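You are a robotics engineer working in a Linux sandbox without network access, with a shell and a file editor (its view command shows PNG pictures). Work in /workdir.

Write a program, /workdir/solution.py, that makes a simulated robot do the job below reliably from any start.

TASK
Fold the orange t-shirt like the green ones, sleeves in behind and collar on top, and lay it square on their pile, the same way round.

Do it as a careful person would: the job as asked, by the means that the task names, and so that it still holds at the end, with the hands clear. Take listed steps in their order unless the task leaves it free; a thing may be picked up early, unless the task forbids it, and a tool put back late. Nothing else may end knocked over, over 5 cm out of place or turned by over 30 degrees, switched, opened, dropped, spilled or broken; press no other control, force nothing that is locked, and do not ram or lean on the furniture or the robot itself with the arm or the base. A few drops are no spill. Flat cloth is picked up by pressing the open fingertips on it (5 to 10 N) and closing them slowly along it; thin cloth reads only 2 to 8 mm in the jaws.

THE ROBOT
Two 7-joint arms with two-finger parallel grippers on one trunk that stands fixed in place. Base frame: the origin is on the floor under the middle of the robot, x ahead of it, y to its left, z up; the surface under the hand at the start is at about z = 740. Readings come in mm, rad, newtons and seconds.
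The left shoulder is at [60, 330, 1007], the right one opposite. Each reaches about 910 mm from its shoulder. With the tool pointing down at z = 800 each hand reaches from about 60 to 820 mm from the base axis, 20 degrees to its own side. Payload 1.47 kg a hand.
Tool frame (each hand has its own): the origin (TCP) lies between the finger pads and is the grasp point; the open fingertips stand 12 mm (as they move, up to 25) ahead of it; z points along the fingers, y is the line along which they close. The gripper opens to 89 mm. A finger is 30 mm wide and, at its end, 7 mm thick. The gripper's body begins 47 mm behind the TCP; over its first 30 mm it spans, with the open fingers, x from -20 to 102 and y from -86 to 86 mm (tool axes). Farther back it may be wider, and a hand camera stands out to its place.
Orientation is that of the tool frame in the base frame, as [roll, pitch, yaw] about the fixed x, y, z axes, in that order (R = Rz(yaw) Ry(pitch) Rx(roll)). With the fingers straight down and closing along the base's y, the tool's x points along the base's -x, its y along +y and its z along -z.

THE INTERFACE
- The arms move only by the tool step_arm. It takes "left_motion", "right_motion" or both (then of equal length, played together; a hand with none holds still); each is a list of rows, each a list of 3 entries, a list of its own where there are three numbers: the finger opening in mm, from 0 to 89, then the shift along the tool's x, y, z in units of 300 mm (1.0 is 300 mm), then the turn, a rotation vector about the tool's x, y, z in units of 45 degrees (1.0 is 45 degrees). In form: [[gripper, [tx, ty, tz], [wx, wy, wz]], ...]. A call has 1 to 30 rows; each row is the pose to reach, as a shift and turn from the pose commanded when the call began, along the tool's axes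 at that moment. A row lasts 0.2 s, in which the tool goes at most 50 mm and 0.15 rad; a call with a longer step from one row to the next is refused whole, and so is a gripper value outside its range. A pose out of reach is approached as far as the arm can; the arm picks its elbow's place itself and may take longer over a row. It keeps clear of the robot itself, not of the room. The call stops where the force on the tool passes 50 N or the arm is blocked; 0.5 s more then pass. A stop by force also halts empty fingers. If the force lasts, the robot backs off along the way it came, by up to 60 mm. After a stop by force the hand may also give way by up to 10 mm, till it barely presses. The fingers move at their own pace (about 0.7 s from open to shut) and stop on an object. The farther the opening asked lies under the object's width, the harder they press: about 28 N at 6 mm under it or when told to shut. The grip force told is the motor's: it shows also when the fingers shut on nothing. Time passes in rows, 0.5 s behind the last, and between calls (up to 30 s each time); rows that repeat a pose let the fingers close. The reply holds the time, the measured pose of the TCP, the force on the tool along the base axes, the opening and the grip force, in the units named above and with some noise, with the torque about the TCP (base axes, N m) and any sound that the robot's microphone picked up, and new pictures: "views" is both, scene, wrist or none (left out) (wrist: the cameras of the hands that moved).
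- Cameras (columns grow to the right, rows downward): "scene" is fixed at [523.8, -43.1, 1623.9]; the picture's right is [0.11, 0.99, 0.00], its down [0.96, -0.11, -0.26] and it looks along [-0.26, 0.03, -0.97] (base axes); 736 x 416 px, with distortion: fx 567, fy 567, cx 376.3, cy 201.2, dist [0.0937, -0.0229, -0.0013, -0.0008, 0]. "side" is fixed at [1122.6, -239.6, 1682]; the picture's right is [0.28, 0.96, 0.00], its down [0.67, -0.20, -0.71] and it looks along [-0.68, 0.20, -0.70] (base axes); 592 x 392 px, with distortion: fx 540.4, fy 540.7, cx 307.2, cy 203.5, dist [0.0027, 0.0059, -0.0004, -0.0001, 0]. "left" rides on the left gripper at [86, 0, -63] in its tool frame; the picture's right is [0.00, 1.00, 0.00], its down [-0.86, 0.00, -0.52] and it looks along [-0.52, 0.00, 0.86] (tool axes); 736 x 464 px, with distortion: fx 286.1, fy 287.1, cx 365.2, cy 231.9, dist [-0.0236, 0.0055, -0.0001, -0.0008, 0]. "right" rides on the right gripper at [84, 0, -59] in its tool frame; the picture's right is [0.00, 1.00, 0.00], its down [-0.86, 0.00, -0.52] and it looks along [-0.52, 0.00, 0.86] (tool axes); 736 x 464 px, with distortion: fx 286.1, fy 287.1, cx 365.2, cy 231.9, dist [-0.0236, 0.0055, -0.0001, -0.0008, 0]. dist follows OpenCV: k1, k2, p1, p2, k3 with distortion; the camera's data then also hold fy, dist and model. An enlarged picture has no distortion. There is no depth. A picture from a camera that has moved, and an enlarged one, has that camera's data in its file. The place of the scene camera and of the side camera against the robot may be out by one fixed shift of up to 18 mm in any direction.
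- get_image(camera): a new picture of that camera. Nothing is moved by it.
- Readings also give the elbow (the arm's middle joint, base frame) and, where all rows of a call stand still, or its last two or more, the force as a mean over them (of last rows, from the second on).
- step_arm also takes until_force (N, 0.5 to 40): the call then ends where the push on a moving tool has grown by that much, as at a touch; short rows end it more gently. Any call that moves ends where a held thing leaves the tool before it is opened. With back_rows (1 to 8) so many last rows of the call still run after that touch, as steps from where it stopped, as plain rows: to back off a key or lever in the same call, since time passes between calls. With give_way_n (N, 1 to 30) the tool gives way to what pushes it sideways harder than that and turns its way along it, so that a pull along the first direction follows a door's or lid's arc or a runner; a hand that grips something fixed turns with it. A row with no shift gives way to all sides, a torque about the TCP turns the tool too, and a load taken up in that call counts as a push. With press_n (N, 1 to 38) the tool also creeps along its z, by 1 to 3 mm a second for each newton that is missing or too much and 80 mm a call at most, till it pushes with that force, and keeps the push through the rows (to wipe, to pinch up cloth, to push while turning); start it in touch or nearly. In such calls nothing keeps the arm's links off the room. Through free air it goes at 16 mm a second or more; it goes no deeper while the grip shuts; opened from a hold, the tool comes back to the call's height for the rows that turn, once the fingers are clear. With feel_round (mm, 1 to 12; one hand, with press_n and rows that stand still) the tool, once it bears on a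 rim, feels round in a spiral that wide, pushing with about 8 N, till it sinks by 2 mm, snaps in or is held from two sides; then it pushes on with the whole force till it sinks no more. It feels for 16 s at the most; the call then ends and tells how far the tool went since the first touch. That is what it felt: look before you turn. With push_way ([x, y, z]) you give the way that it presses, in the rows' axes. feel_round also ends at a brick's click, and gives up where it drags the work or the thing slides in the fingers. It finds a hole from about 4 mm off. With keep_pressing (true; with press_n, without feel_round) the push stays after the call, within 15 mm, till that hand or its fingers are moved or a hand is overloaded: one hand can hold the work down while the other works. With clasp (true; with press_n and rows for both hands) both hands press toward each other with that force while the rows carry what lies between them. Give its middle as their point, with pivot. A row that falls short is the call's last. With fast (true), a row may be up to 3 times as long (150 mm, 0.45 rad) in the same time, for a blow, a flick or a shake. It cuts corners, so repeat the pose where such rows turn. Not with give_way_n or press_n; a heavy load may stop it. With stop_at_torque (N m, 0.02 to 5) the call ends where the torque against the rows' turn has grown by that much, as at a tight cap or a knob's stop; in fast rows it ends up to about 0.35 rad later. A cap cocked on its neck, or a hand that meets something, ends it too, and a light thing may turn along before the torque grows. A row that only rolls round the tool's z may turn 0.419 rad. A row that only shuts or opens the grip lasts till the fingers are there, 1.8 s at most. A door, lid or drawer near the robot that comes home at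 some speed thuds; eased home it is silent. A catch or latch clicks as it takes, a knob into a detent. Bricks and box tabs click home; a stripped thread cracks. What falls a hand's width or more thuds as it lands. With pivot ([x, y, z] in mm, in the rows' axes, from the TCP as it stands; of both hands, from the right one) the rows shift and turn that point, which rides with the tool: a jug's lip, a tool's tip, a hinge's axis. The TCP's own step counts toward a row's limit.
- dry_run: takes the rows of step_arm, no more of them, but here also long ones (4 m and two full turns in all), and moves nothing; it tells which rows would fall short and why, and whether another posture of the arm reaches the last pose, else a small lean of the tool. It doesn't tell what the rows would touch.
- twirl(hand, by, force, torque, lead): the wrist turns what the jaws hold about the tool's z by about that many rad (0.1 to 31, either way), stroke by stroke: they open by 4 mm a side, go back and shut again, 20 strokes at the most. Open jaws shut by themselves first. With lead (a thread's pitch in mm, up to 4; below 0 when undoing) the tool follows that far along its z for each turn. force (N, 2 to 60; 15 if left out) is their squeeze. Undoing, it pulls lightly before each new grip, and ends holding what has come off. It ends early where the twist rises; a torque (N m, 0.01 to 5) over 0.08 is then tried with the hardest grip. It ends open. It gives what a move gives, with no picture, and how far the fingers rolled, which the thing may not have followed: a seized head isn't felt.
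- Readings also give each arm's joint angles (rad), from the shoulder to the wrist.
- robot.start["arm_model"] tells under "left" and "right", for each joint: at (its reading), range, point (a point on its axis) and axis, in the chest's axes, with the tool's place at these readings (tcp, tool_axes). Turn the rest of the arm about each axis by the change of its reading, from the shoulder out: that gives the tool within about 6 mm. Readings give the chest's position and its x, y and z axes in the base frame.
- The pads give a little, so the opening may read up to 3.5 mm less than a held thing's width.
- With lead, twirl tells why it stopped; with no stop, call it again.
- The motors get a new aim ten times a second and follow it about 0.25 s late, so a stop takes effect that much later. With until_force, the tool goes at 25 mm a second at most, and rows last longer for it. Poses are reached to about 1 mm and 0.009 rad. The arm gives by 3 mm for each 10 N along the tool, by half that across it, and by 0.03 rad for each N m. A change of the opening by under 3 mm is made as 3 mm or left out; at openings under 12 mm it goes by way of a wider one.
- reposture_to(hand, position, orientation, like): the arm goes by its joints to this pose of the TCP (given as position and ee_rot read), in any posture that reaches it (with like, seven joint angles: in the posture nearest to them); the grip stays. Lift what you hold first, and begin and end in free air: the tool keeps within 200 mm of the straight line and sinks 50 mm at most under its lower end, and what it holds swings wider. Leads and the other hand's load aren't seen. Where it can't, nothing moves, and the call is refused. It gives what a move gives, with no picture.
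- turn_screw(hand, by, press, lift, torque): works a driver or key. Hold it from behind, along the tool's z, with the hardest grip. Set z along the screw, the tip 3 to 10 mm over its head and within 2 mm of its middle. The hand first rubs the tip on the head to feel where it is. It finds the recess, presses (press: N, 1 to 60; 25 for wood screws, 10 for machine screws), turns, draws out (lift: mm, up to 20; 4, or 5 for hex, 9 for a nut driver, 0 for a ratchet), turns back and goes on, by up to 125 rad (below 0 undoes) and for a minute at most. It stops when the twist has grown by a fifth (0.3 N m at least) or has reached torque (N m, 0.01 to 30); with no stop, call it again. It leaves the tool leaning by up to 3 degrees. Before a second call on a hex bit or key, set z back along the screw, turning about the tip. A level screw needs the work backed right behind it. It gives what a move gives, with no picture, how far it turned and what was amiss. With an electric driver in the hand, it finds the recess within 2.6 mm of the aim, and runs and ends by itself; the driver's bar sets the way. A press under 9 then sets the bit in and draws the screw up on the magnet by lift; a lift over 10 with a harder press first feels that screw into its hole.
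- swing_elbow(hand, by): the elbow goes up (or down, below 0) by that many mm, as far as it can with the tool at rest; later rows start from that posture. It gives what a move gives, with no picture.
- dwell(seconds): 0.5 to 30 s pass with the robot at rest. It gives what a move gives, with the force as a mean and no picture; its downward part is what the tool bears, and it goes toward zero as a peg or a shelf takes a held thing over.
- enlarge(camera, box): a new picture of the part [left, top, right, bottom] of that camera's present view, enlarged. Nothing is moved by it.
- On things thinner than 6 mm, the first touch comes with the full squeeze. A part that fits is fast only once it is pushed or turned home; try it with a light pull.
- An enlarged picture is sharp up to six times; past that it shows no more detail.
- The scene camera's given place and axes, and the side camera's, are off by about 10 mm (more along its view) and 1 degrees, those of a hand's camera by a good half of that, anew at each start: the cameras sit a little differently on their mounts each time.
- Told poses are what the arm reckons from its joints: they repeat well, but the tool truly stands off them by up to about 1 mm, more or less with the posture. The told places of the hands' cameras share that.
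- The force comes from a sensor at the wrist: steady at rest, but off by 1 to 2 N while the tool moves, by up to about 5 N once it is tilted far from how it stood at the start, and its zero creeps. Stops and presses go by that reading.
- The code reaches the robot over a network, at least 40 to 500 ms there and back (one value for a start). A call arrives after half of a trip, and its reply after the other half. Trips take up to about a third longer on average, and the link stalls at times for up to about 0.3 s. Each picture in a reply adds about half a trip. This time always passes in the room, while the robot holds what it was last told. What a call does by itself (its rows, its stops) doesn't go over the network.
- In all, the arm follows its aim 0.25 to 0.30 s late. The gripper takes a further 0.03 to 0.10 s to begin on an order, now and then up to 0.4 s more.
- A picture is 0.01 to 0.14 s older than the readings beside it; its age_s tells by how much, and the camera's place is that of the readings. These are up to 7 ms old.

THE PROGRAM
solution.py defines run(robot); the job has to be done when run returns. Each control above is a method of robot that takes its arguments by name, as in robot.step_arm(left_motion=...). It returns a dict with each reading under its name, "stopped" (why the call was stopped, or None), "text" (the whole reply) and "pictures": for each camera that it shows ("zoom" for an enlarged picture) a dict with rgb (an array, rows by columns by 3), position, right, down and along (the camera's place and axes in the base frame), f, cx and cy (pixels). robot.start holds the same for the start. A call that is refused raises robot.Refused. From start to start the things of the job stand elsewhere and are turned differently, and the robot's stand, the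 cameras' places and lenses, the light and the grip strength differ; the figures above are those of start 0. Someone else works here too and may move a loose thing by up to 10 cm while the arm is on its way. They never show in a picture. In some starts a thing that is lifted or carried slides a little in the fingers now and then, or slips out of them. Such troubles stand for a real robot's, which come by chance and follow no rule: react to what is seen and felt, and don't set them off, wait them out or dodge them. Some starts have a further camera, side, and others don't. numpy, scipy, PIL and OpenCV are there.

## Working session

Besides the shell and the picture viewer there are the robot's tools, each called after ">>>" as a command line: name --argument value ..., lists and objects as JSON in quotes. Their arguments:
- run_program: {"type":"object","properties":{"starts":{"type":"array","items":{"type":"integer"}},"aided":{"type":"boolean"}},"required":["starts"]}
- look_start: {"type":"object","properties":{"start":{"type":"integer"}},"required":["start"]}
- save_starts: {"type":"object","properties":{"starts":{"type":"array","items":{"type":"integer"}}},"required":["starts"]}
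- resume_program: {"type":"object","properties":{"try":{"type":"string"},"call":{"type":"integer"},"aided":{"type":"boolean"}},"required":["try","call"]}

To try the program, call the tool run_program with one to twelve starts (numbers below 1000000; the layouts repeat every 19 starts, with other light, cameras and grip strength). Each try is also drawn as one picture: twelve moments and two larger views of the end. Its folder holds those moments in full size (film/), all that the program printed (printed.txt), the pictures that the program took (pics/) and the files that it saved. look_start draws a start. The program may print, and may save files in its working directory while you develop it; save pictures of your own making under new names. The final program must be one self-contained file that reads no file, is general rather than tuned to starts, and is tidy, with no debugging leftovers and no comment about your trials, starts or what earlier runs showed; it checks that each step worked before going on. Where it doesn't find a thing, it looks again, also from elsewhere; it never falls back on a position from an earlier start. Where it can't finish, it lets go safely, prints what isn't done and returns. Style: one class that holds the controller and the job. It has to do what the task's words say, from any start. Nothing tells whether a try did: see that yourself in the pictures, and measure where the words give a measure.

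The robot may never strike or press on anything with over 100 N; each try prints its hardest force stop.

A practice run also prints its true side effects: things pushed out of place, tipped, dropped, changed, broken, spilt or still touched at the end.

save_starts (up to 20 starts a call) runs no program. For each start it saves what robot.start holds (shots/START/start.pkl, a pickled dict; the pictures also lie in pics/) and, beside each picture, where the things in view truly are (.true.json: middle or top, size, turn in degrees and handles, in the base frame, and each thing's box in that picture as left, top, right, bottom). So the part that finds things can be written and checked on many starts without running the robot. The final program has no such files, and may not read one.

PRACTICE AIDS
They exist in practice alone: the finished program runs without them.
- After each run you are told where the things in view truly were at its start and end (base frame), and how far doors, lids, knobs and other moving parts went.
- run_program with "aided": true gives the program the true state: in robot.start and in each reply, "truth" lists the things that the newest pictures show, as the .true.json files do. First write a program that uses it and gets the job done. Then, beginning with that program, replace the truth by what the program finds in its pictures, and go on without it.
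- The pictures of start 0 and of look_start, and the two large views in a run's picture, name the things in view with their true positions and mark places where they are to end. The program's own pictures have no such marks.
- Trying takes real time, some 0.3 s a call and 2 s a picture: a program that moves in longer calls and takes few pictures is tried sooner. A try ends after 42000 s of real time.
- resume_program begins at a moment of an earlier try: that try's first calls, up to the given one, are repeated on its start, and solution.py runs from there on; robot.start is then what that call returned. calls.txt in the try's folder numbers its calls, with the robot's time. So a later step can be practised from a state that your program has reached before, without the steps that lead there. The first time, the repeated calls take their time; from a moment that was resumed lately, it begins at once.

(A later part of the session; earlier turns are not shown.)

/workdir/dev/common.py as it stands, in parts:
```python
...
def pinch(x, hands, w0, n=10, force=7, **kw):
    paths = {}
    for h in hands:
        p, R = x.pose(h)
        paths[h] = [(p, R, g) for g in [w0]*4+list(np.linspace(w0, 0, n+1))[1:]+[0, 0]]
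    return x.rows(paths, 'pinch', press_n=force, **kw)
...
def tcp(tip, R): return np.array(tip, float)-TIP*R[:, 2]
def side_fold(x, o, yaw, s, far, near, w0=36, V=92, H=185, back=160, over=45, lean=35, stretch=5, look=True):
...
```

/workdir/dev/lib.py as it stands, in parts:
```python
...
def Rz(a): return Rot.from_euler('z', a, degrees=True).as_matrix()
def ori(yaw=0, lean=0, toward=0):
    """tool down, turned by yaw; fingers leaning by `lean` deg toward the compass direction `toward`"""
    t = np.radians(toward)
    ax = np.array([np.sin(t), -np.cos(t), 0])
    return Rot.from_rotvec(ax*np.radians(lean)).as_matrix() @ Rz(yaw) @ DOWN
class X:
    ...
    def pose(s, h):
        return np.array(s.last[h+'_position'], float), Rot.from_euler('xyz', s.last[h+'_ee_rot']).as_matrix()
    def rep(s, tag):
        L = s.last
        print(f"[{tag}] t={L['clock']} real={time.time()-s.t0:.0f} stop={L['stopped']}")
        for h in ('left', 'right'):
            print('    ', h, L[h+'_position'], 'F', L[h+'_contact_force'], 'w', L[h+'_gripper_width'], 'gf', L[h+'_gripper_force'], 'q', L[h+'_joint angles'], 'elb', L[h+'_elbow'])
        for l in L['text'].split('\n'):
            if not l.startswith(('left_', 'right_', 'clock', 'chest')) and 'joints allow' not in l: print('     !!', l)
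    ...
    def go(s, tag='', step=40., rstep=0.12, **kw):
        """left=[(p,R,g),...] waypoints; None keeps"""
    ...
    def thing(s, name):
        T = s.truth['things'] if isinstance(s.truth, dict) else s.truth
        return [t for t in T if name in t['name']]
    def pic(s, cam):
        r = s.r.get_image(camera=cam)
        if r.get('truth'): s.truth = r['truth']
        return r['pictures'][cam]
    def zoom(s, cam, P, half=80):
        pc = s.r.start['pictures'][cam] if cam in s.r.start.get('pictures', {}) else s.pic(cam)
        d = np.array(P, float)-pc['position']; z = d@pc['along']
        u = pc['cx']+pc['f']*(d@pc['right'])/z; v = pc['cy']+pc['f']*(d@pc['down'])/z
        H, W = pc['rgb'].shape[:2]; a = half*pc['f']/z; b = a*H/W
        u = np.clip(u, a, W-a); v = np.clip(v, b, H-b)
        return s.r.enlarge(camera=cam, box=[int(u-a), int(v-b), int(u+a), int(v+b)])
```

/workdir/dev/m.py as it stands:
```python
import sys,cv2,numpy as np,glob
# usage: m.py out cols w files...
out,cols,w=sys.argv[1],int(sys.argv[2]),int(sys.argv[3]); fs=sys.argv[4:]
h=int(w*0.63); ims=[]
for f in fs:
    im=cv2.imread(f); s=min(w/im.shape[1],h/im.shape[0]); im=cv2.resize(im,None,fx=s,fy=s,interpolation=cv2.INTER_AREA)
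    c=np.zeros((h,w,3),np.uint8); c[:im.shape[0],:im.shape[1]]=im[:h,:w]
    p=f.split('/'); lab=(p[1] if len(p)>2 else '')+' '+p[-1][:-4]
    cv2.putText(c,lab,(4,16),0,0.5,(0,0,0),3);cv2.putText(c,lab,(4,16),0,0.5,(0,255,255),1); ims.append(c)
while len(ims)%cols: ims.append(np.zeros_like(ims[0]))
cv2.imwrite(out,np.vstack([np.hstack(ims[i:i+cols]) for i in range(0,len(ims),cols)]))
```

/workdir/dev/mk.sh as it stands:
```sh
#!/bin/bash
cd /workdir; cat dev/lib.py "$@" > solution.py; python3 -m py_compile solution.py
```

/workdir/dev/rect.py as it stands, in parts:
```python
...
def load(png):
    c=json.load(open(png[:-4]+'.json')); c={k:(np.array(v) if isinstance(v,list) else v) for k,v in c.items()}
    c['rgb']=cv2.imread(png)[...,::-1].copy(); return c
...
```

```bash
cd /workdir; cat > dev/kin.py <<'E'
class Arm:
    def __init__(s, m, chest):
        s.at = np.array(m['at']); s.lo, s.hi = np.array(m['range']).T
        s.pt = np.array(m['point'])+chest; s.ax = np.array(m['axis']); s.ax /= np.linalg.norm(s.ax, axis=1)[:, None]
        s.tcp = np.array(m['tcp'])+chest; s.R = Rot.from_matrix(np.array(m['tool_axes']).T).as_matrix()
    def fk(s, q):
        R = np.eye(3); t = np.zeros(3); P = []; A = []
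        Rs = Rot.from_rotvec(s.ax*(q-s.at)[:, None]).as_matrix()
        for i in range(7):
            P.append(R@s.pt[i]+t); A.append(R@s.ax[i])
            t = t+R@(s.pt[i]-Rs[i]@s.pt[i]); R = R@Rs[i]
        return R@s.tcp+t, R@s.R, np.array(P), np.array(A)
    def ik(s, p, R, q0, pull=None, n=60):
        q = np.array(q0, float)
        for it in range(n):
            pp, RR, P, A = s.fk(q)
            e = np.r_[(p-pp)/300, Rot.from_matrix(R@RR.T).as_rotvec()]
            J = np.vstack([np.cross(A, pp-P).T/300, A.T])
            Ji = J.T@np.linalg.inv(J@J.T+1e-3*np.eye(6))
            dq = Ji@e
            if pull is not None and it < n-10: dq += (np.eye(7)-Ji@J)@(0.3*pull*(q0-q))
            dq *= min(1, 0.3/max(1e-9, np.abs(dq).max()))
            q = np.clip(q+dq, s.lo+.03, s.hi-.03)
        return q, np.linalg.norm(e[:3])*300, np.linalg.norm(e[3:])
def arms(start):
    return {h: Arm(start['arm_model'][h], np.array([0, 0, 1007.])) for h in ('left', 'right')}
E
python3 - <<'E'
import pickle
exec(open('dev/lib.py').read()); exec(open('dev/kin.py').read())
np.set_printoptions(precision=3)
s=pickle.load(open('shots/0/start.pkl','rb')); A=arms(s)
print(A['right'].fk(np.array([3.063, -1.321, -1.632, 1.054, -1.325, 1.642, -2.234]))[:3])
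print(A['left'].fk(np.array([2.168, -0.188, -1.154, 2.459, -0.246, 0.778, -1.861]))[0])
for h in A: print(h,A[h].fk(np.zeros(7)))
for i in range(19):
    s=pickle.load(open(f'shots/{i}/start.pkl','rb')); print(i,s['left_joint angles'],s['right_joint angles'])
E
```

```text
(array([643.538,   2.359, 872.674]), array([[-0.998, -0.069,  0.001],
       [-0.069,  0.998, -0.001],
       [-0.001, -0.001, -1.   ]]), array([[  60.   , -330.   , 1007.   ],
       [  60.   , -330.   , 1007.   ],
       [ 343.042, -352.336, 1079.459],
       [ 347.925, -300.177, 1076.37 ],
       [ 600.748,  -60.353, 1119.48 ],
       [ 600.748,  -60.353, 1119.48 ],
       [ 643.381,    2.546, 1022.474]]))
[270.333  -5.436 859.651]
left (array([ -40.998,  330.013, 1889.256]), array([[-1.,  0., -0.],
       [-0., -1.,  0.],
       [-0.,  0.,  1.]]), array([[  60.   ,  330.   , 1007.   ],
       [  60.   ,  330.   , 1007.   ],
       [  60.017,  329.969, 1300.035],
       [ 112.497,  329.995, 1300.   ],
       [  34.971,  330.026, 1642.454],
       [  34.971,  330.026, 1642.454],
       [ -41.056,  329.982, 1739.455]]), array([[ 0.,  0., -1.],
       [-0.,  1.,  0.],
       [ 0., -0., -1.],
       [-0.,  1., -0.],
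       [ 0., -0., -1.],
       [-0.,  1., -0.],
       [ 0., -0., -1.]]))
right (array([ -41.033, -329.954, 1889.244]), array([[-1., -0.,  0.],
       [ 0., -1., -0.],
       [ 0., -0.,  1.]]), array([[  60.   , -330.   , 1007.   ],
       [  60.   , -330.   , 1007.   ],
       [  60.023, -329.984, 1300.023],
       [ 112.501, -329.964, 1300.001],
       [  34.993, -329.984, 1642.472],
       [  34.993, -329.984, 1642.472],
       [ -41.036, -329.928, 1739.444]]), array([[ 0.,  0.,  1.],
       [ 0.,  1.,  0.],
       [ 0., -0.,  1.],
       [ 0.,  1.,  0.],
       [ 0., -0.,  1.],
       [ 0.,  1.,  0.],
       [ 0., -0.,  1.]]))
0 [0.681, -0.298, -0.253, 2.061, -0.075, 1.37, -2.688] [-0.974, 0.705, 1.456, 1.693, -0.712, 1.403, -2.553]
1 [0.902, -0.628, -0.501, 2.189, -0.286, 1.524, -2.642] [1.492, -0.407, -0.883, 2.016, -0.316, 1.4, -2.436]
2 [0.679, -0.284, -0.244, 2.004, -0.068, 1.414, -2.686] [1.419, -0.545, -0.836, 2.126, -0.401, 1.414, -2.417]
3 [0.202, 0.058, 0.166, 1.943, -0.01, 1.143, -2.768] [1.431, -0.454, -0.855, 2.096, -0.342, 1.368, -2.438]
4 [0.693, -0.202, -0.23, 2.133, -0.049, 1.206, -2.656] [1.442, -0.421, -0.892, 2.164, -0.34, 1.267, -2.443]
5 [0.717, -0.145, -0.208, 1.939, -0.033, 1.344, -2.625] [-1.014, 0.672, 1.475, 1.759, -0.686, 1.363, -2.541]
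6 [0.679, -0.319, -0.265, 2.135, -0.086, 1.318, -2.693] [1.335, -0.682, -0.745, 2.11, -0.442, 1.569, -2.428]
7 [1.969, -0.857, -1.419, 1.681, -0.845, 1.613, -2.559] [1.438, -0.429, -0.89, 2.168, -0.346, 1.271, -2.44]
8 [2.03, -0.904, -1.452, 1.679, -0.895, 1.595, -2.524] [0.977, -0.175, -0.452, 1.948, -0.079, 1.351, -2.595]
9 [1.117, -0.756, -0.627, 2.199, -0.414, 1.592, -2.517] [0.201, 0.248, 0.471, 1.45, -0.112, 1.47, -2.471]
10 [1.864, -0.831, -1.435, 1.857, -0.826, 1.477, -2.546] [0.953, -0.175, -0.44, 2.035, -0.077, 1.265, -2.599]
11 [0.703, -0.166, -0.216, 2.075, -0.038, 1.229, -2.639] [1.358, -0.63, -0.789, 2.159, -0.435, 1.468, -2.419]
12 [1.23, -0.796, -0.909, 2.196, -0.6, 1.518, -2.608] [-0.051, 0.316, 0.641, 1.527, -0.192, 1.361, -2.538]
13 [0.62, -0.464, -0.278, 2.152, -0.124, 1.438, -2.752] [0.918, -0.159, -0.417, 2.124, -0.07, 1.164, -2.609]
14 [0.686, -0.281, -0.25, 2.053, -0.07, 1.363, -2.681] [1.667, -0.539, -1.199, 2.054, -0.515, 1.333, -2.487]
15 [0.689, -0.269, -0.251, 2.112, -0.068, 1.292, -2.676] [1.44, -0.426, -0.864, 2.094, -0.326, 1.346, -2.445]
16 [0.565, -0.11, -0.049, 1.908, -0.005, 1.344, -2.623] [-1.58, -0.515, 1.367, 1.979, 0.522, 1.314, 2.754]
17 [0.693, -0.25, -0.239, 2.012, -0.059, 1.37, -2.669] [1.986, -0.677, -1.531, 1.726, -0.681, 1.475, -2.597]
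18 [1.248, -0.482, -0.74, 2.178, -0.326, 1.344, -2.496] [0.965, -0.19, -0.452, 2.007, -0.086, 1.306, -2.599]
```

```bash
cd /workdir; cat >> dev/kin.py <<'E'
def repost(x, A, h, p, R, out=0.3, q7=None):
    sg = -1 if h == 'left' else 1
    az = np.arctan2(p[1]-A[h].pt[0][1], p[0]-60)*sg
    best = None
    for j7 in ([-2.4, -1, 1, 2.4] if q7 is None else [q7]):
        seed = np.array([az-out, 0.4, out, 1.9, 0, 1.0, j7])
        q, e, r = A[h].ik(np.array(p, float), R, seed, pull=np.array([1, .1, 1, 0, .3, 0, 0]))
        c = e+100*r+abs(q[2]-out)+abs(q[0]-seed[0])
        if best is None or c < best[0]: best = c, q
    print('like', h, np.round(best[1], 2).tolist(), best[0])
    x.last = x.r.reposture_to(hand=h, position=list(map(float, p)), orientation=Rot.from_matrix(R).as_euler('xyz').tolist(), like=best[1].tolist())
    x.rep('reposture')
E
cat > dev/e3.py <<'E'
def run(robot):
    x = X(robot); A = arms(pickle.load(open('/workdir/shots/7/start.pkl', 'rb')))
    x.pic('scene')
    t = x.thing('orange')[0]; c = np.array(t['own_corners'])
    nk = np.array(t['neck']); d = nk-c[1]; yaw = np.degrees(np.arctan2(d[1], d[0])-np.arctan2(166.5, 435))
    o = c[1]+Rz(yaw)@[0, 166.5, 0]; o[2] = 0
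    print(o, yaw)
    repost(x, A, 'right', [600, -150, 950], ori(0))
    x.go('pre', left=([300, 150, 950], None, 50))
    side_fold(x, o, yaw, -1, 'right', 'left', over=35)
    x.go('clear', left=([450, 420, 1000], ori(0), 50), right=([450, -300, 1000], ori(0), 50), views='both')
    x.zoom('side', o+[220, -40, 745], 280)
    print(x.thing('orange'))
    # how close can the hands come?
    for yl, yr in ((-90, 90), (90, 90), (90, -90)):
        repost(x, A, 'left', [450, 280, 950], ori(yl))
        repost(x, A, 'right', [450, -180, 950], ori(yr))
        for lean in (0, 10, 20, 30):
            args = {}
            for h, s, y in (('left', 1, yl), ('right', -1, yr)):
                p0, R0 = x.pose(h); R = ori(y, lean, -90*s)
                args[h+'_motion'] = [[50, (R0.T@(tcp([450, 50+s*d, 900], R)-p0)/300).tolist(), (Rot.from_matrix(R0.T@R).as_rotvec()/(np.pi/4)).tolist()] for d in range(140, 30, -10)]
            print('DRY', yl, yr, lean, robot.dry_run(**args)['text'])
E
dev/mk.sh dev/kin.py dev/common.py dev/e3.py
```

```text
(no output)
```

>>> resume_program --try "003_start7" --call 13 --aided true

```text
start 7: the program ran to its end; ended at 80 s after 39 calls; force stops 0; side effects: none; picture: runs/006_start7/film.png
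truly, at the start (base frame, mm): orange t-shirt middle [470.0, 42.0, 742.0], its own corners (two of the hem, then the upper outer ends) [[230.0, 196.0, 742.0], [248.0, -137.0, 742.0], [598.0, -204.0, 743.0], [571.0, 300.0, 743.0]], the middle of its top edge [673.0, 52.0, 742.0], 100% lying open; folded green t-shirt middle [387.0, -375.0, 771.0], turned -80.0 degrees; folded green t-shirt middle [398.0, -363.0, 750.0], turned -83.0 degrees
truly, at the end (base frame, mm): orange t-shirt middle [473.0, 62.0, 746.0], its own corners (two of the hem, then the upper outer ends) [[244.0, 79.0, 742.0], [248.0, 11.0, 742.0], [579.0, 122.0, 745.0], [573.0, 43.0, 741.0]], the middle of its top edge [671.0, 73.0, 742.0], 57% lying open; folded green t-shirt middle [387.0, -375.0, 771.0], turned -80.0 degrees; folded green t-shirt middle [398.0, -363.0, 750.0], turned -83.0 degrees
.187, -3.06] elb [30.0, -335.1, 1303.0]
like right [0.06, -0.16, 0.29, 2.26, 0.05, 1.04, 1.9] 0.012251190180130296
[reposture] t=68.8 real=328 stop=None
     left [449.9, 280.4, 949.8] F [0.1, 0.3, -0.1] w 50.0 gf 0.1 q [-0.154, -0.244, 0.265, 2.339, 0.072, 1.04, 1.639] elb [40.9, 313.2, 1304.0]
     right [450.3, -179.4, 950.5] F [0.3, -0.2, -0.5] w 49.6 gf 0.0 q [-0.01, -0.166, 0.363, 2.258, 0.065, 1.035, 1.89] elb [60.2, -311.0, 1304.0]
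DRY -90 90 0 every row is in reach
DRY -90 90 10 every row is in reach
DRY -90 90 20 every row is in reach
DRY -90 90 30 every row is in reach
like left [-0.18, -0.25, 0.29, 2.34, 0.08, 1.04, -1.51] 0.017171517515625685
[reposture] t=73.3 real=332 stop=None
     left [450.1, 279.8, 950.0] F [-0.1, 0.4, 0.0] w 50.0 gf 0.0 q [-0.164, -0.246, 0.276, 2.34, 0.079, 1.038, -1.508] elb [39.8, 311.9, 1302.8]
     right [450.1, -179.8, 949.7] F [-0.3, 0.2, -0.6] w 49.6 gf 0.0 q [-0.01, -0.164, 0.363, 2.258, 0.065, 1.033, 1.888] elb [61.1, -310.9, 1304.1]
like right [0.06, -0.16, 0.29, 2.26, 0.05, 1.04, 1.9] 0.012251190180130296
[reposture] t=74.1 real=333 stop=None
     left [450.0, 279.8, 949.9] F [0.0, 0.2, 0.0] w 50.0 gf 0.1 q [-0.166, -0.246, 0.276, 2.34, 0.079, 1.038, -1.506] elb [39.8, 311.9, 1302.8]
     right [450.1, -179.8, 949.7] F [0.2, -0.2, -0.6] w 49.6 gf 0.0 q [-0.01, -0.164, 0.363, 2.258, 0.065, 1.033, 1.888] elb [61.1, -310.9, 1304.1]
DRY 90 90 0 every row is in reach
DRY 90 90 10 every row is in reach
DRY 90 90 20 every row is in reach
DRY 90 90 30 every row is in reach
like left [-0.18, -0.25, 0.29, 2.34, 0.08, 1.04, -1.51] 0.017171517515625685
[reposture] t=75.1 real=334 stop=None
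     left [450.0, 279.8, 949.9] F [-0.1, 0.3, -0.1] w 50.0 gf 0.0 q [-0.166, -0.246, 0.276, 2.34, 0.079, 1.038, -1.506] elb [39.8, 311.9, 1302.8]
     right [450.1, -179.8, 949.7] F [0.0, -0.3, -0.2] w 49.6 gf 0.0 q [-0.01, -0.164, 0.363, 2.258, 0.065, 1.033, 1.888] elb [61.1, -310.9, 1304.1]
like right [0.06, -0.16, 0.29, 2.26, 0.05, 1.04, -1.25] 0.012347330747396633
[reposture] t=79.4 real=338 stop=None
     left [450.0, 279.8, 949.9] F [-0.1, 0.2, 0.0] w 50.0 gf 0.2 q [-0.164, -0.246, 0.276, 2.34, 0.079, 1.038, -1.506] elb [39.8, 311.9, 1302.8]
     right [449.9, -179.9, 949.9] F [-0.2, 0.2, -0.2] w 49.6 gf 0.0 q [0.124, -0.157, 0.234, 2.258, 0.042, 1.035, -1.234] elb [63.1, -316.9, 1304.0]
DRY 90 -90 0 every row is in reach
DRY 90 -90 10 every row is in reach
DRY 90 -90 20 every row is in reach
DRY 90 -90 30 every row is in reach
```

```bash
cd /workdir; cat runs/006_start7/printed.txt | cut -c1-260 | head -48;  P=runs/006_start7/pics; python3 dev/m.py viz/a.png 3 620 $(ls $P/*zoom.png) $(ls $P/*scene.png | tail -n +3)
```

```text
[237.9  83.9   0. ] 4.8438047729153855
like right [0.06, 0.36, 0.31, 1.64, -0.12, 1.16, -2.74] 0.04928536308929085
[reposture] t=28.7 real=2 stop=None
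     left [450.3, 419.3, 1000.6] F [0.1, 0.0, 0.2] w 49.6 gf 0.0 q [1.377, -1.021, -1.103, 2.126, -0.866, 1.627, -2.628] elb [60.0, 572.1, 1180.0]
     right [600.4, -149.6, 949.9] F [-0.4, -0.5, 0.0] w 50.0 gf 0.1 q [0.051, 0.361, 0.323, 1.642, -0.126, 1.157, -2.737] elb [208.9, -306.1, 1263.0]
[pre] t=31.1 real=4 stop=None
     left [300.3, 149.8, 949.8] F [0.3, 0.3, 0.2] w 49.6 gf 0.0 q [1.611, -0.862, -0.803, 2.573, -0.599, 1.309, -1.946] elb [106.3, 526.9, 1224.9]
     right [600.2, -149.2, 950.2] F [0.4, -0.1, -0.1] w 50.0 gf 0.2 q [0.052, 0.361, 0.323, 1.641, -0.126, 1.157, -2.737] elb [208.9, -306.1, 1263.0]
[above] t=33.4 real=9 stop=None
     left [269.0, -6.3, 768.6] F [-0.1, 0.1, 0.2] w 35.5 gf 0.0 q [2.037, 0.302, -0.965, 2.499, 0.51, 0.524, -2.414] elb [47.1, 206.8, 1278.0]
     right [649.1, 26.9, 769.3] F [-0.1, 0.2, -0.1] w 35.9 gf 0.0 q [0.374, 1.042, 0.305, 1.058, -0.293, 1.084, -2.553] elb [312.8, -214.1, 1112.0]
[pinch] t=38.6 real=81 stop=None
     left [269.6, -8.0, 767.3] F [1.0, -0.3, 7.2] w 4.4 gf 18.9 q [2.023, 0.302, -0.948, 2.501, 0.52, 0.508, -2.416] elb [47.0, 206.0, 1278.0]
     right [650.1, 27.9, 767.0] F [-1.1, 0.7, 7.3] w 3.6 gf 28.0 q [0.372, 1.047, 0.307, 1.058, -0.293, 1.073, -2.555] elb [314.1, -214.0, 1110.2]
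[lift] t=42.0 real=147 stop=None
     left [253.1, 139.4, 946.9] F [0.8, 0.0, -0.1] w 4.0 gf 18.8 q [2.073, -0.349, -0.97, 2.3, -0.438, 1.677, -1.742] elb [133.0, 373.0, 1292.0]
     right [638.4, 171.8, 942.7] F [-0.7, -0.2, -0.5] w 3.6 gf 28.1 q [0.304, 1.018, 0.621, 0.871, 0.01, 1.037, -2.644] elb [310.1, -220.0, 1125.0]
[half] t=44.3 real=195 stop=None
     left [261.8, 41.5, 855.4] F [1.0, 0.4, -0.1] w 4.0 gf 18.2 q [2.046, 0.387, -1.004, 2.122, 0.042, 1.356, -2.094] elb [37.0, 188.0, 1268.0]
     right [648.2, 74.6, 855.2] F [-1.2, -0.2, 0.4] w 3.6 gf 27.8 q [0.021, 0.939, 0.677, 1.319, 0.063, 0.791, -2.857] elb [320.0, -292.0, 1147.0]
[lay] t=47.1 real=256 stop=None
     left [269.0, -54.4, 771.5] F [1.0, 0.4, 0.0] w 4.0 gf 19.0 q [1.787, 0.803, -0.75, 1.745, 0.281, 1.37, -2.143] elb [43.8, 91.0, 1182.9]
     right [656.8, -22.8, 772.0] F [-1.3, -0.4, -0.4] w 3.6 gf 27.6 q [-0.3, 1.11, 0.873, 1.48, -0.23, 0.7, -2.887] elb [336.9, -372.9, 1107.2]
[open] t=49.5 real=299 stop=None
     left [269.0, -54.5, 771.5] F [0.0, 0.2, 0.0] w 19.9 gf 0.1 q [1.787, 0.803, -0.75, 1.745, 0.281, 1.37, -2.143] elb [43.8, 90.0, 1183.0]
     right [656.7, -23.8, 771.9] F [-0.1, -0.3, 0.0] w 19.6 gf 0.0 q [-0.302, 1.11, 0.873, 1.48, -0.229, 0.702, -2.889] elb [337.1, -374.0, 1107.2]
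[away] t=52.6 real=312 stop=None
     left [273.5, -108.5, 886.8] F [-0.6, 0.5, -0.1] w 19.9 gf 0.0 q [1.878, 0.511, -0.852, 1.765, 0.253, 1.321, -2.117] elb [45.0, 153.1, 1245.8]
     right [659.4, -75.0, 887.0] F [-0.2, 0.0, -0.4] w 19.6 gf 0.0 q [-0.283, 0.831, 0.871, 1.414, -0.363, 1.044, -2.695] elb [301.0, -358.1, 1180.1]
[{'name': 'orange t-shirt', 'centre': [473.0, 62.0, 746.0], 'corners': [[237.0, 133.0, 751.0], [253.0, -56.0, 750.0], [674.0, -15.0, 755.0], [648.0, 170.0, 749.0]], 'top_z': 762.0, 'own_corners': [[244.0, 79.0, 742.0], [248.0, 11.0, 742.0], [579.0, 122.0, 745.
[clear] t=56.7 real=318 stop=None
     left [449.1, 420.3, 1000.2] F [-0.1, -0.1, -0.2] w 50.0 gf 0.0 q [1.339, -0.972, -1.107, 2.136, -0.833, 1.585, -2.656] elb [53.0, 564.2, 1191.0]
     right [450.8, -300.6, 999.6] F [-0.2, 0.0, -0.8] w 49.6 gf 0.1 q [0.115, -0.281, -0.037, 2.236, -0.007, 1.185, -3.061] elb [29.1, -335.0, 1303.0]
[{'name': 'orange t-shirt', 'centre': [473.0, 62.0, 746.0], 'corners': [[237.0, 133.0, 751.0], [253.0, -56.0, 750.0], [674.0, -15.0, 755.0], [648.0, 170.0, 749.0]], 'top_z': 762.0, 'own_corners': [[244.0, 79.0, 742.0], [248.0, 11.0, 742.0], [579.0, 122.0, 745.
like left [-0.18, -0.25, 0.29, 2.34, 0.08, 1.04, 1.63] 0.017073695131097525
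[reposture] t=62.5 real=323 stop=None
     left [450.0, 280.4, 949.7] F [-0.1, 0.2, 0.2] w 50.0 gf 0.1 q [-0.154, -0.244, 0.265, 2.339, 0.072, 1.04, 1.641] elb [40.9, 313.2, 1304.0]
     right [451.4, -300.3, 999.9] F [0.8, 0.3, -0.8] w 49.6 gf 0.0 q [0.113, -0.279, -0.035, 2.234, -0.007, 1.187, -3.06] elb [30.0, -335.1, 1303.0]
like right [0.06, -0.16, 0.29, 2.26, 0.05, 1.04, 1.9] 0.012251190180130296
[reposture] t=68.8 real=328 stop=None
     left [449.9, 280.4, 949.8] F [0.1, 0.3, -0.1] w 50.0 gf 0.1 q [-0.154, -0.244, 0.265, 2.339, 0.072, 1.04, 1.639] elb [40.9, 313.2, 1304.0]
     right [450.3, -179.4, 950.5] F [0.3, -0.2, -0.5] w 49.6 gf 0.0 q [-0.01, -0.166, 0.363, 2.258, 0.065, 1.035, 1.89] elb [60.2, -311.0, 1304.0]
DRY -90 90 0 every row is in reach
DRY -90 90 10 every row is in reach
DRY -90 90 20 every row is in reach
DRY -90 90 30 every row is in reach
like left [-0.18, -0.25, 0.29, 2.34, 0.08, 1.04, -1.51] 0.017171517515625685
[reposture] t=73.3 real=332 stop=None
```

View /workdir/viz/a.png

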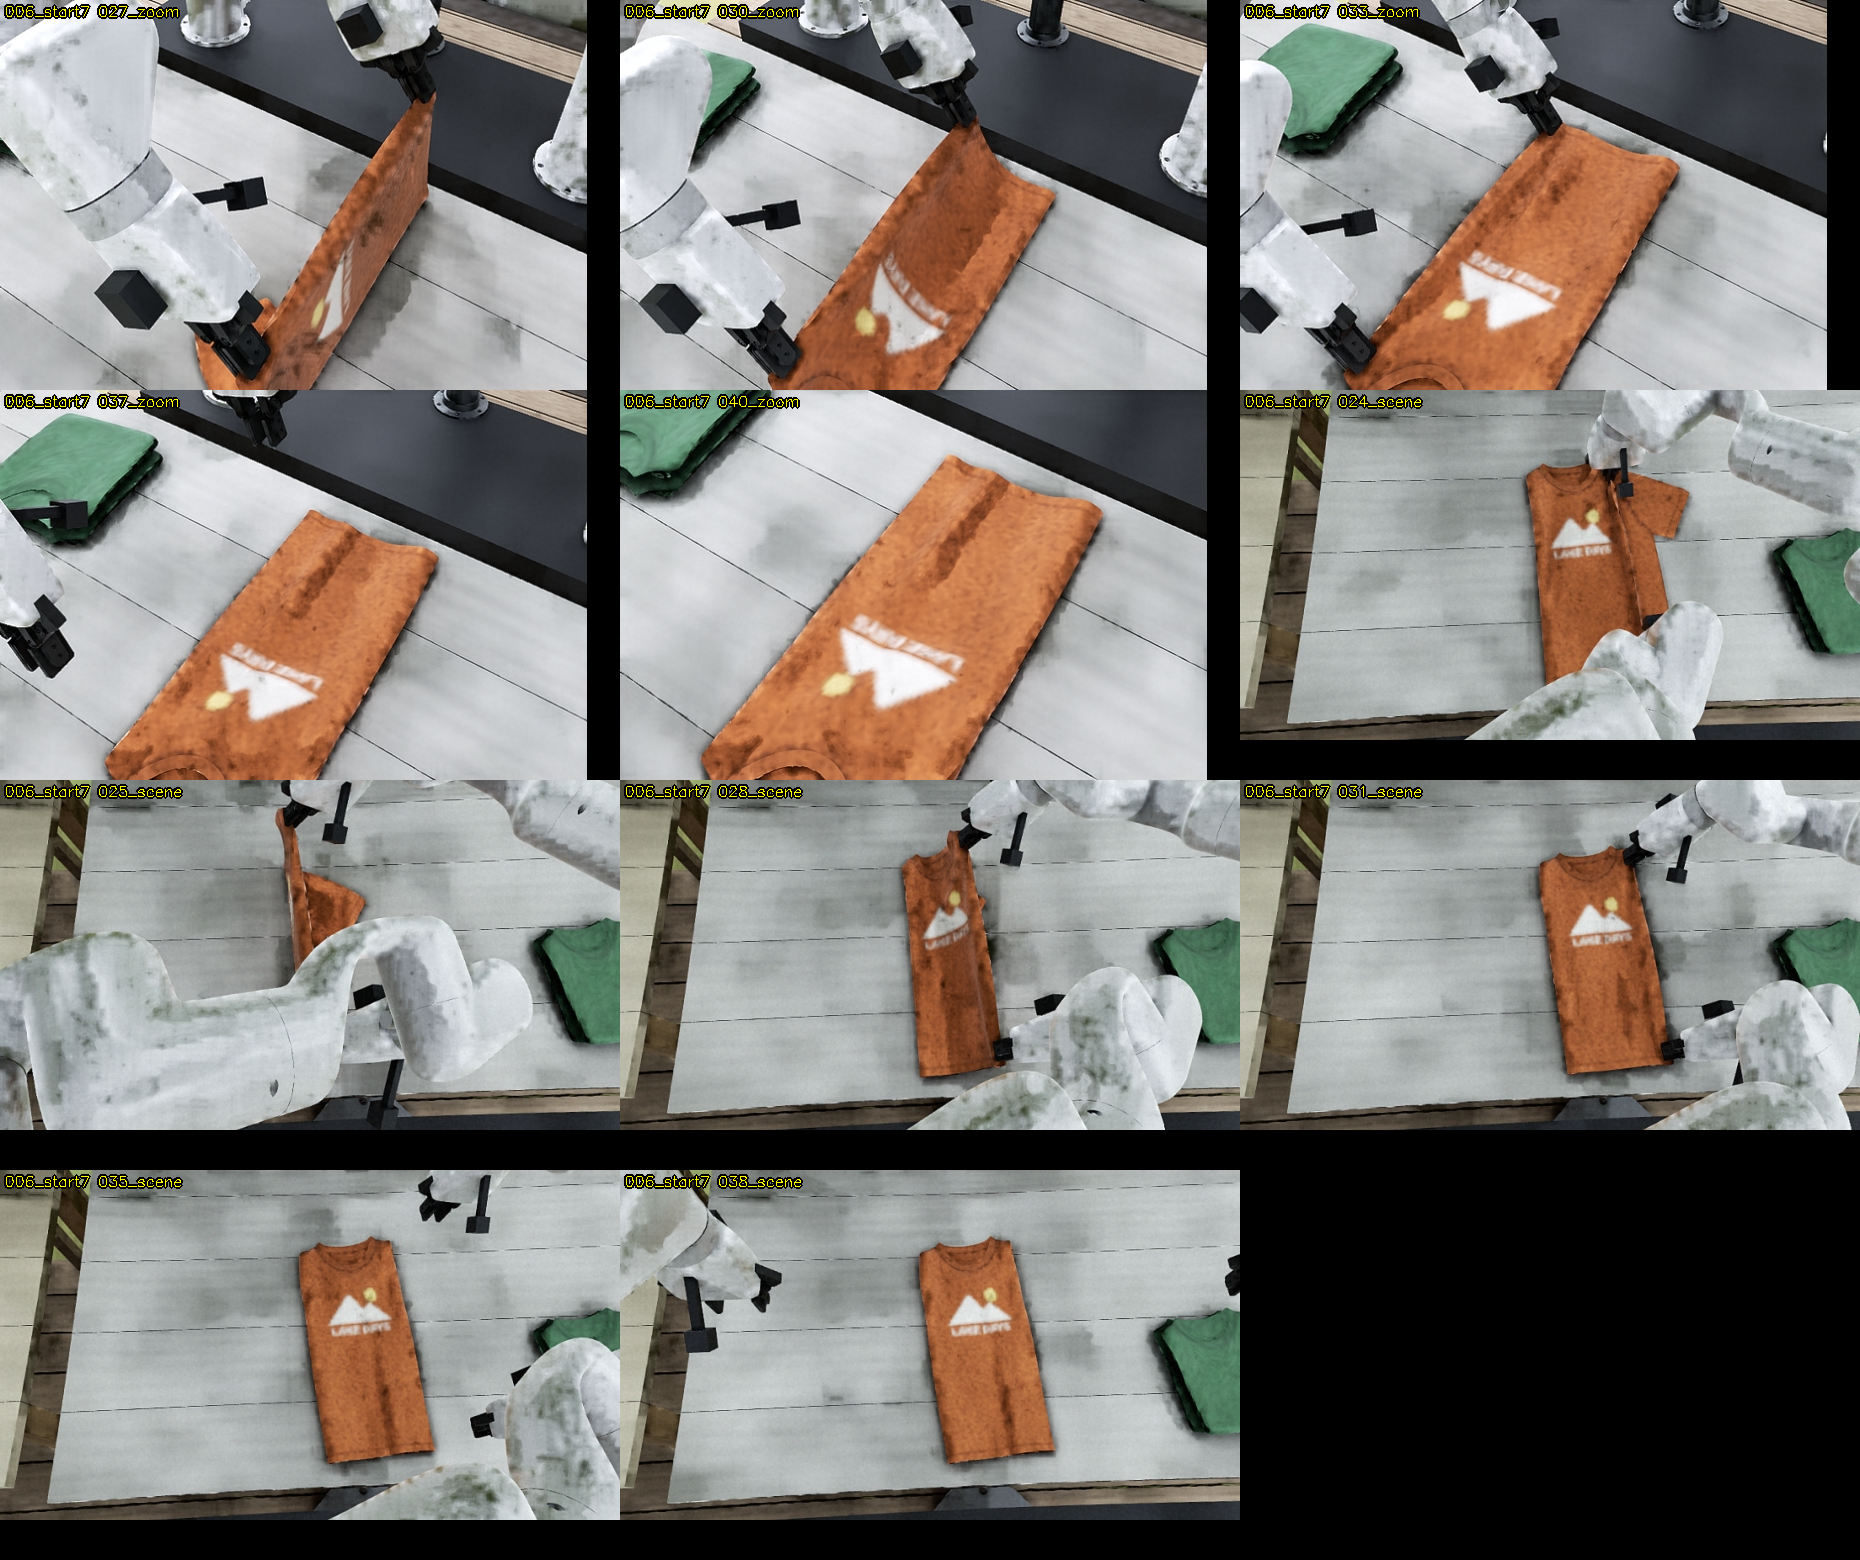

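```bash
cd /workdir; cat runs/006_start7/calls.txt | sed -n 12,32p; cat >> dev/common.py <<'E'
def Ry(a): return Rot.from_euler('y', a, degrees=True).as_matrix()
def half_fold(x, A, o, yaw, pc, pyaw, U=216, V=66, lean=20, w0=40, pitch=45, pitch_end=35, start=140, end=-104, H=240, cam=(90, 90), look=True):
    S = {'left': 1, 'right': -1}; C = dict(zip(S, cam))
    def pose(h, o, yaw, u, z, pitch=0, dv=0):
        R = Rz(yaw)@Ry(-pitch)@ori(C[h], lean, -90*S[h])
        return tcp(o+Rz(yaw)@[u, S[h]*(V+dv), 0]+[0, 0, z], R), R
    for h in S: repost(x, A, h, *pose(h, o, yaw, U, 900, dv=60))
    z0 = 748+15*np.sin(np.radians(lean))
    x.go('above', **{h: [pose(h, o, yaw, U, 820)+(w0,), pose(h, o, yaw, U, z0)+(w0,)] for h in S})
    pinch(x, S, w0, views='both')
    if look: x.pic('side')
    x.go('lift', step=20, views='both', **{h: [pose(h, o, yaw, U, 790)+(0,), pose(h, o, yaw, U, 782+H+10, 15, 2)+(0,)] for h in S})
    if look: x.pic('side')
    x.go('carry', step=25, views='both', **{h: [pose(h, pc, pyaw, start, 782+H+10, pitch, 2)+(0,)] for h in S})
    if look: x.pic('side')
    x.go('half', step=20, views='both', **{h: [pose(h, pc, pyaw, start, 782+H, pitch, 2)+(0,), pose(h, pc, pyaw, (start+end)/2, 782+H/2+8, pitch, 2)+(0,)] for h in S})
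    if look: x.pic('side')
    x.go('lay', step=15, views='both', **{h: [pose(h, pc, pyaw, end+8, 782+26, pitch_end, 2)+(0,), pose(h, pc, pyaw, end, 782+18, pitch_end, 2)+(0,)] for h in S})
    if look: x.zoom('side', pc+[0, 0, 790], 200)
    x.go('open', **{h: [(None, None, 24)]*3 for h in S})
    x.go('away', step=12, views='both', **{h: [pose(h, pc, pyaw, end-25, 782+50, pitch_end, 10)+(24,), pose(h, pc, pyaw, end-25, 782+140, pitch_end/2, 30)+(24,)] for h in S})
    if look: x.zoom('side', pc+[0, 0, 790], 200)
    print(x.thing('orange'))
E
cat > dev/e4.py <<'E'
def run(robot):
    x = X(robot); A = arms(pickle.load(open('/workdir/shots/7/start.pkl', 'rb')))
    o = np.array([245, 38.5, 0]); yaw = np.degrees(np.arctan2(77-38.5, 661-245))
    pc = np.array([387., -375, 0])
    half_fold(x, A, o, yaw, pc, 10)
    x.go('clear', left=([450, 200, 1000], ori(90), 50), right=([330, -375, 1000], ori(90), 89), views='both')
    x.zoom('side', pc+[0, 0, 790], 200)
    print(x.thing('orange'))
E
dev/mk.sh dev/kin.py dev/common.py dev/e4.py
```

```text
12 21.9 s enlarge
13 26.1 s step_arm
14 26.3 s get_image
15 28.7 s reposture_to
16 31.1 s step_arm
17 33.4 s step_arm
18 38.6 s step_arm
19 42.0 s step_arm
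20 42.1 s get_image
21 42.2 s enlarge
22 44.3 s step_arm
23 44.5 s get_image
24 44.6 s enlarge
25 47.1 s step_arm
26 47.2 s get_image
27 47.3 s enlarge
28 49.5 s step_arm
29 52.6 s step_arm
30 52.8 s get_image
31 52.9 s enlarge
32 56.7 s step_arm
```

>>> resume_program --try "006_start7" --call 32 --aided true

```text
start 7: the program ran to its end; ended at 95 s after 21 calls; force stops 0; side effects: none; picture: runs/007_start7/film.png
truly, at the start (base frame, mm): orange t-shirt middle [470.0, 42.0, 742.0], its own corners (two of the hem, then the upper outer ends) [[230.0, 196.0, 742.0], [248.0, -137.0, 742.0], [598.0, -204.0, 743.0], [571.0, 300.0, 743.0]], the middle of its top edge [673.0, 52.0, 742.0], 100% lying open; folded green t-shirt middle [387.0, -375.0, 771.0], turned -80.0 degrees; folded green t-shirt middle [398.0, -363.0, 750.0], turned -83.0 degrees
truly, at the end (base frame, mm): orange t-shirt middle [400.0, -370.0, 793.0], its own corners (two of the hem, then the upper outer ends) [[467.0, -283.0, 793.0], [505.0, -428.0, 767.0], [452.0, -353.0, 795.0], [448.0, -347.0, 791.0]], the middle of its top edge [505.0, -364.0, 779.0], 32% lying open; folded green t-shirt middle [387.0, -375.0, 771.0], turned -80.0 degrees; folded green t-shirt middle [398.0, -363.0, 750.0], turned -83.0 degrees
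9, 0.721, 0.695, 0.04] elb [-60.2, -373.9, 1276.1]
[lay] t=87.5 real=407 stop=None
     left [303.2, -312.1, 860.7] F [0.3, -0.5, 0.0] w 5.5 gf 28.2 q [0.822, 0.78, 0.724, 1.592, -1.475, 1.035, 0.698] elb [194.2, 134.9, 1188.1]
     right [322.0, -462.9, 854.5] F [0.0, 0.9, 0.1] w 5.1 gf 28.1 q [0.058, -0.695, -1.093, 2.916, 0.216, 0.641, 0.197] elb [-106.0, -386.0, 1248.2]
     !! left hand out of reach, approached as far as the arm can: row 8 (row 8: the arm would meet the other arm; short by 10.0 mm and 0.017 rad)
[open] t=89.2 real=436 stop=None
     left [303.3, -312.2, 860.7] F [0.2, 0.0, 0.3] w 24.3 gf 0.0 q [0.817, 0.782, 0.728, 1.59, -1.468, 1.031, 0.691] elb [195.0, 135.2, 1187.0]
     right [322.0, -463.6, 854.0] F [-0.3, -0.2, -0.2] w 24.3 gf 0.1 q [0.058, -0.693, -1.094, 2.916, 0.218, 0.637, 0.195] elb [-106.0, -386.0, 1248.2]
[away] t=89.9 real=447 stop=stopped in row 1 (left hand): the arm was blocked (arm near the other arm); the commanded pose is now the measured one
     left [303.6, -312.2, 860.7] F [0.2, 0.0, 0.1] w 24.3 gf 0.0 q [0.817, 0.78, 0.726, 1.59, -1.468, 1.031, 0.691] elb [195.0, 135.0, 1188.1]
     right [322.0, -463.5, 853.9] F [-0.5, -0.3, -0.1] w 24.3 gf 0.0 q [0.058, -0.693, -1.094, 2.918, 0.218, 0.637, 0.195] elb [-106.0, -386.0, 1248.2]
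     !! stops so far: 1
     !! stopped in row 1 (left hand): the arm was blocked (arm near the other arm); the commanded pose is now the measured one
[{'name': 'orange t-shirt', 'centre': [402.0, -369.0, 796.0], 'corners': [[307.0, -286.0, 818.0], [333.0, -476.0, 830.0], [509.0, -471.0, 794.0], [467.0, -241.0, 792.0]], 'top_z': 839.0, 'own_corners': [[467.0, -283.0, 793.0], [505.0, -427.0, 766.0], [452.0, -353.0, 795.0], [448.0, -347.0, 791.0]], 'lies_open': 0.3, 'neck': [507.0, -363.0, 777.0]}]
[clear] t=94.3 real=474 stop=None
     left [449.8, 199.6, 998.3] F [0.0, 0.4, 0.1] w 50.4 gf 0.1 q [-0.161, -0.239, 0.442, 2.176, 0.113, 1.185, -1.344] elb [40.0, 304.1, 1302.9]
     right [329.4, -375.7, 1000.7] F [0.4, -0.3, -0.3] w 88.7 gf 0.0 q [-0.22, -0.724, 0.038, 2.557, 0.03, 1.304, 1.374] elb [-91.0, -293.9, 1261.0]
     !! stops so far: 1
[{'name': 'orange t-shirt', 'centre': [400.0, -370.0, 793.0], 'corners': [[290.0, -288.0, 802.0], [317.0, -483.0, 805.0], [508.0, -472.0, 796.0], [467.0, -241.0, 793.0]], 'top_z': 817.0, 'own_corners': [[467.0, -283.0, 793.0], [505.0, -428.0, 767.0], [452.0, -353.0, 795.0], [448.0, -347.0, 791.0]], 'lies_open': 0.32, 'neck': [505.0, -364.0, 779.0]}]
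```

```bash
cd /workdir; R=$(ls -d runs/* | tail -1); cat $R/printed.txt | cut -c1-300 | head -48;  P=$R/pics; python3 dev/m.py viz/a.png 3 620 $(ls $P/*zoom.png $P/*side.png $P/*scene.png | tail -n 14)
```

```text
like left [-0.01, -0.21, 0.2, 2.43, 0.5, 0.88, -1.61] 0.15210560679892082
[reposture] t=59.1 real=2 stop=None
     left [447.3, 192.7, 922.9] F [-0.1, 0.2, -0.1] w 50.0 gf 0.1 q [-0.009, -0.206, 0.195, 2.433, 0.501, 0.878, -1.607] elb [50.9, 320.0, 1304.1]
     right [451.1, -300.4, 1000.0] F [0.5, -0.1, -0.3] w 49.6 gf 0.1 q [0.113, -0.279, -0.037, 2.234, -0.009, 1.187, -3.06] elb [29.9, -335.1, 1303.0]
like right [0.19, 0.03, 0.24, 2.19, 0.43, 0.85, 1.63] 0.11883932314985418
[reposture] t=65.1 real=6 stop=None
     left [448.3, 192.8, 923.5] F [0.2, 0.4, 0.1] w 50.0 gf 0.1 q [-0.007, -0.204, 0.194, 2.429, 0.499, 0.876, -1.607] elb [50.9, 320.0, 1304.1]
     right [472.2, -75.3, 923.5] F [0.4, -0.1, -0.4] w 49.6 gf 0.0 q [0.147, 0.026, 0.291, 2.192, 0.426, 0.85, 1.642] elb [114.9, -307.0, 1299.1]
[above] t=66.7 real=11 stop=None
     left [452.1, 132.1, 776.8] F [0.1, 0.1, 0.4] w 40.1 gf 0.0 q [0.093, 0.222, 0.316, 2.461, 0.672, 0.382, -1.703] elb [171.1, 303.1, 1282.2]
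     right [467.1, -14.9, 776.8] F [-1.1, -0.5, -0.5] w 39.5 gf 0.0 q [0.25, 0.41, 0.347, 2.206, 0.449, 0.422, 1.637] elb [212.2, -272.9, 1256.0]
[pinch] t=72.2 real=114 stop=None
     left [455.0, 129.4, 772.2] F [0.7, 0.5, 6.8] w 6.1 gf 28.1 q [0.091, 0.244, 0.323, 2.45, 0.686, 0.363, -1.714] elb [177.0, 303.0, 1279.0]
     right [469.1, -11.1, 772.9] F [0.6, 0.1, 7.2] w 6.1 gf 27.6 q [0.257, 0.426, 0.349, 2.203, 0.457, 0.394, 1.634] elb [215.8, -270.9, 1253.1]
[lift] t=76.3 real=200 stop=None
     left [445.8, 133.8, 1050.7] F [0.5, -0.9, -0.3] w 5.5 gf 27.9 q [0.077, -0.461, 0.269, 2.354, 0.426, 0.895, -1.395] elb [-26.1, 323.0, 1291.8]
     right [462.3, -17.5, 1049.4] F [-0.5, 0.9, -0.8] w 5.5 gf 27.4 q [0.255, -0.182, 0.318, 2.121, 0.337, 0.845, 1.829] elb [52.1, -315.0, 1304.0]
[carry] t=81.2 real=287 stop=None
     left [493.5, -277.3, 1049.5] F [0.2, -0.9, 0.2] w 5.1 gf 28.1 q [0.581, 0.667, 0.761, 1.311, -1.306, 1.014, 0.141] elb [217.1, 183.9, 1213.8]
     right [521.9, -428.6, 1048.5] F [-0.7, 0.6, -0.7] w 5.1 gf 27.9 q [0.202, -0.356, -0.611, 2.342, 0.766, 0.796, 0.356] elb [5.0, -372.2, 1296.9]
[half] t=84.7 real=347 stop=None
     left [377.6, -300.2, 926.2] F [0.1, -0.6, 0.1] w 5.1 gf 27.8 q [0.742, 0.705, 0.714, 1.55, -1.482, 1.045, 0.543] elb [199.0, 155.9, 1204.0]
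     right [402.4, -450.0, 927.1] F [-0.3, 0.3, -0.3] w 5.1 gf 27.5 q [0.061, -0.557, -0.764, 2.759, 0.721, 0.695, 0.04] elb [-60.2, -373.9, 1276.1]
[lay] t=87.5 real=407 stop=None
     left [303.2, -312.1, 860.7] F [0.3, -0.5, 0.0] w 5.5 gf 28.2 q [0.822, 0.78, 0.724, 1.592, -1.475, 1.035, 0.698] elb [194.2, 134.9, 1188.1]
     right [322.0, -462.9, 854.5] F [0.0, 0.9, 0.1] w 5.1 gf 28.1 q [0.058, -0.695, -1.093, 2.916, 0.216, 0.641, 0.197] elb [-106.0, -386.0, 1248.2]
     !! left hand out of reach, approached as far as the arm can: row 8 (row 8: the arm would meet the other arm; short by 10.0 mm and 0.017 rad)
[open] t=89.2 real=436 stop=None
     left [303.3, -312.2, 860.7] F [0.2, 0.0, 0.3] w 24.3 gf 0.0 q [0.817, 0.782, 0.728, 1.59, -1.468, 1.031, 0.691] elb [195.0, 135.2, 1187.0]
     right [322.0, -463.6, 854.0] F [-0.3, -0.2, -0.2] w 24.3 gf 0.1 q [0.058, -0.693, -1.094, 2.916, 0.218, 0.637, 0.195] elb [-106.0, -386.0, 1248.2]
[away] t=89.9 real=447 stop=stopped in row 1 (left hand): the arm was blocked (arm near the other arm); the commanded pose is now the measured one
     left [303.6, -312.2, 860.7] F [0.2, 0.0, 0.1] w 24.3 gf 0.0 q [0.817, 0.78, 0.726, 1.59, -1.468, 1.031, 0.691] elb [195.0, 135.0, 1188.1]
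     right [322.0, -463.5, 853.9] F [-0.5, -0.3, -0.1] w 24.3 gf 0.0 q [0.058, -0.693, -1.094, 2.918, 0.218, 0.637, 0.195] elb [-106.0, -386.0, 1248.2]
     !! stops so far: 1
     !! stopped in row 1 (left hand): the arm was blocked (arm near the other arm); the commanded pose is now the measured one
[{'name': 'orange t-shirt', 'centre': [402.0, -369.0, 796.0], 'corners': [[307.0, -286.0, 818.0], [333.0, -476.0, 830.0], [509.0, -471.0, 794.0], [467.0, -241.0, 792.0]], 'top_z': 839.0, 'own_corners': [[467.0, -283.0, 793.0], [505.0, -427.0, 766.0], [452.0, -353.0, 795.0], [448.0, -347.0, 791.0]], 
[clear] t=94.3 real=474 stop=None
     left [449.8, 199.6, 998.3] F [0.0, 0.4, 0.1] w 50.4 gf 0.1 q [-0.161, -0.239, 0.442, 2.176, 0.113, 1.185, -1.344] elb [40.0, 304.1, 1302.9]
     right [329.4, -375.7, 1000.7] F [0.4, -0.3, -0.3] w 88.7 gf 0.0 q [-0.22, -0.724, 0.038, 2.557, 0.03, 1.304, 1.374] elb [-91.0, -293.9, 1261.0]
     !! stops so far: 1
[{'name': 'orange t-shirt', 'centre': [400.0, -370.0, 793.0], 'corners': [[290.0, -288.0, 802.0], [317.0, -483.0, 805.0], [508.0, -472.0, 796.0], [467.0, -241.0, 793.0]], 'top_z': 817.0, 'own_corners': [[467.0, -283.0, 793.0], [505.0, -428.0, 767.0], [452.0, -353.0, 795.0], [448.0, -347.0, 791.0]], 
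```

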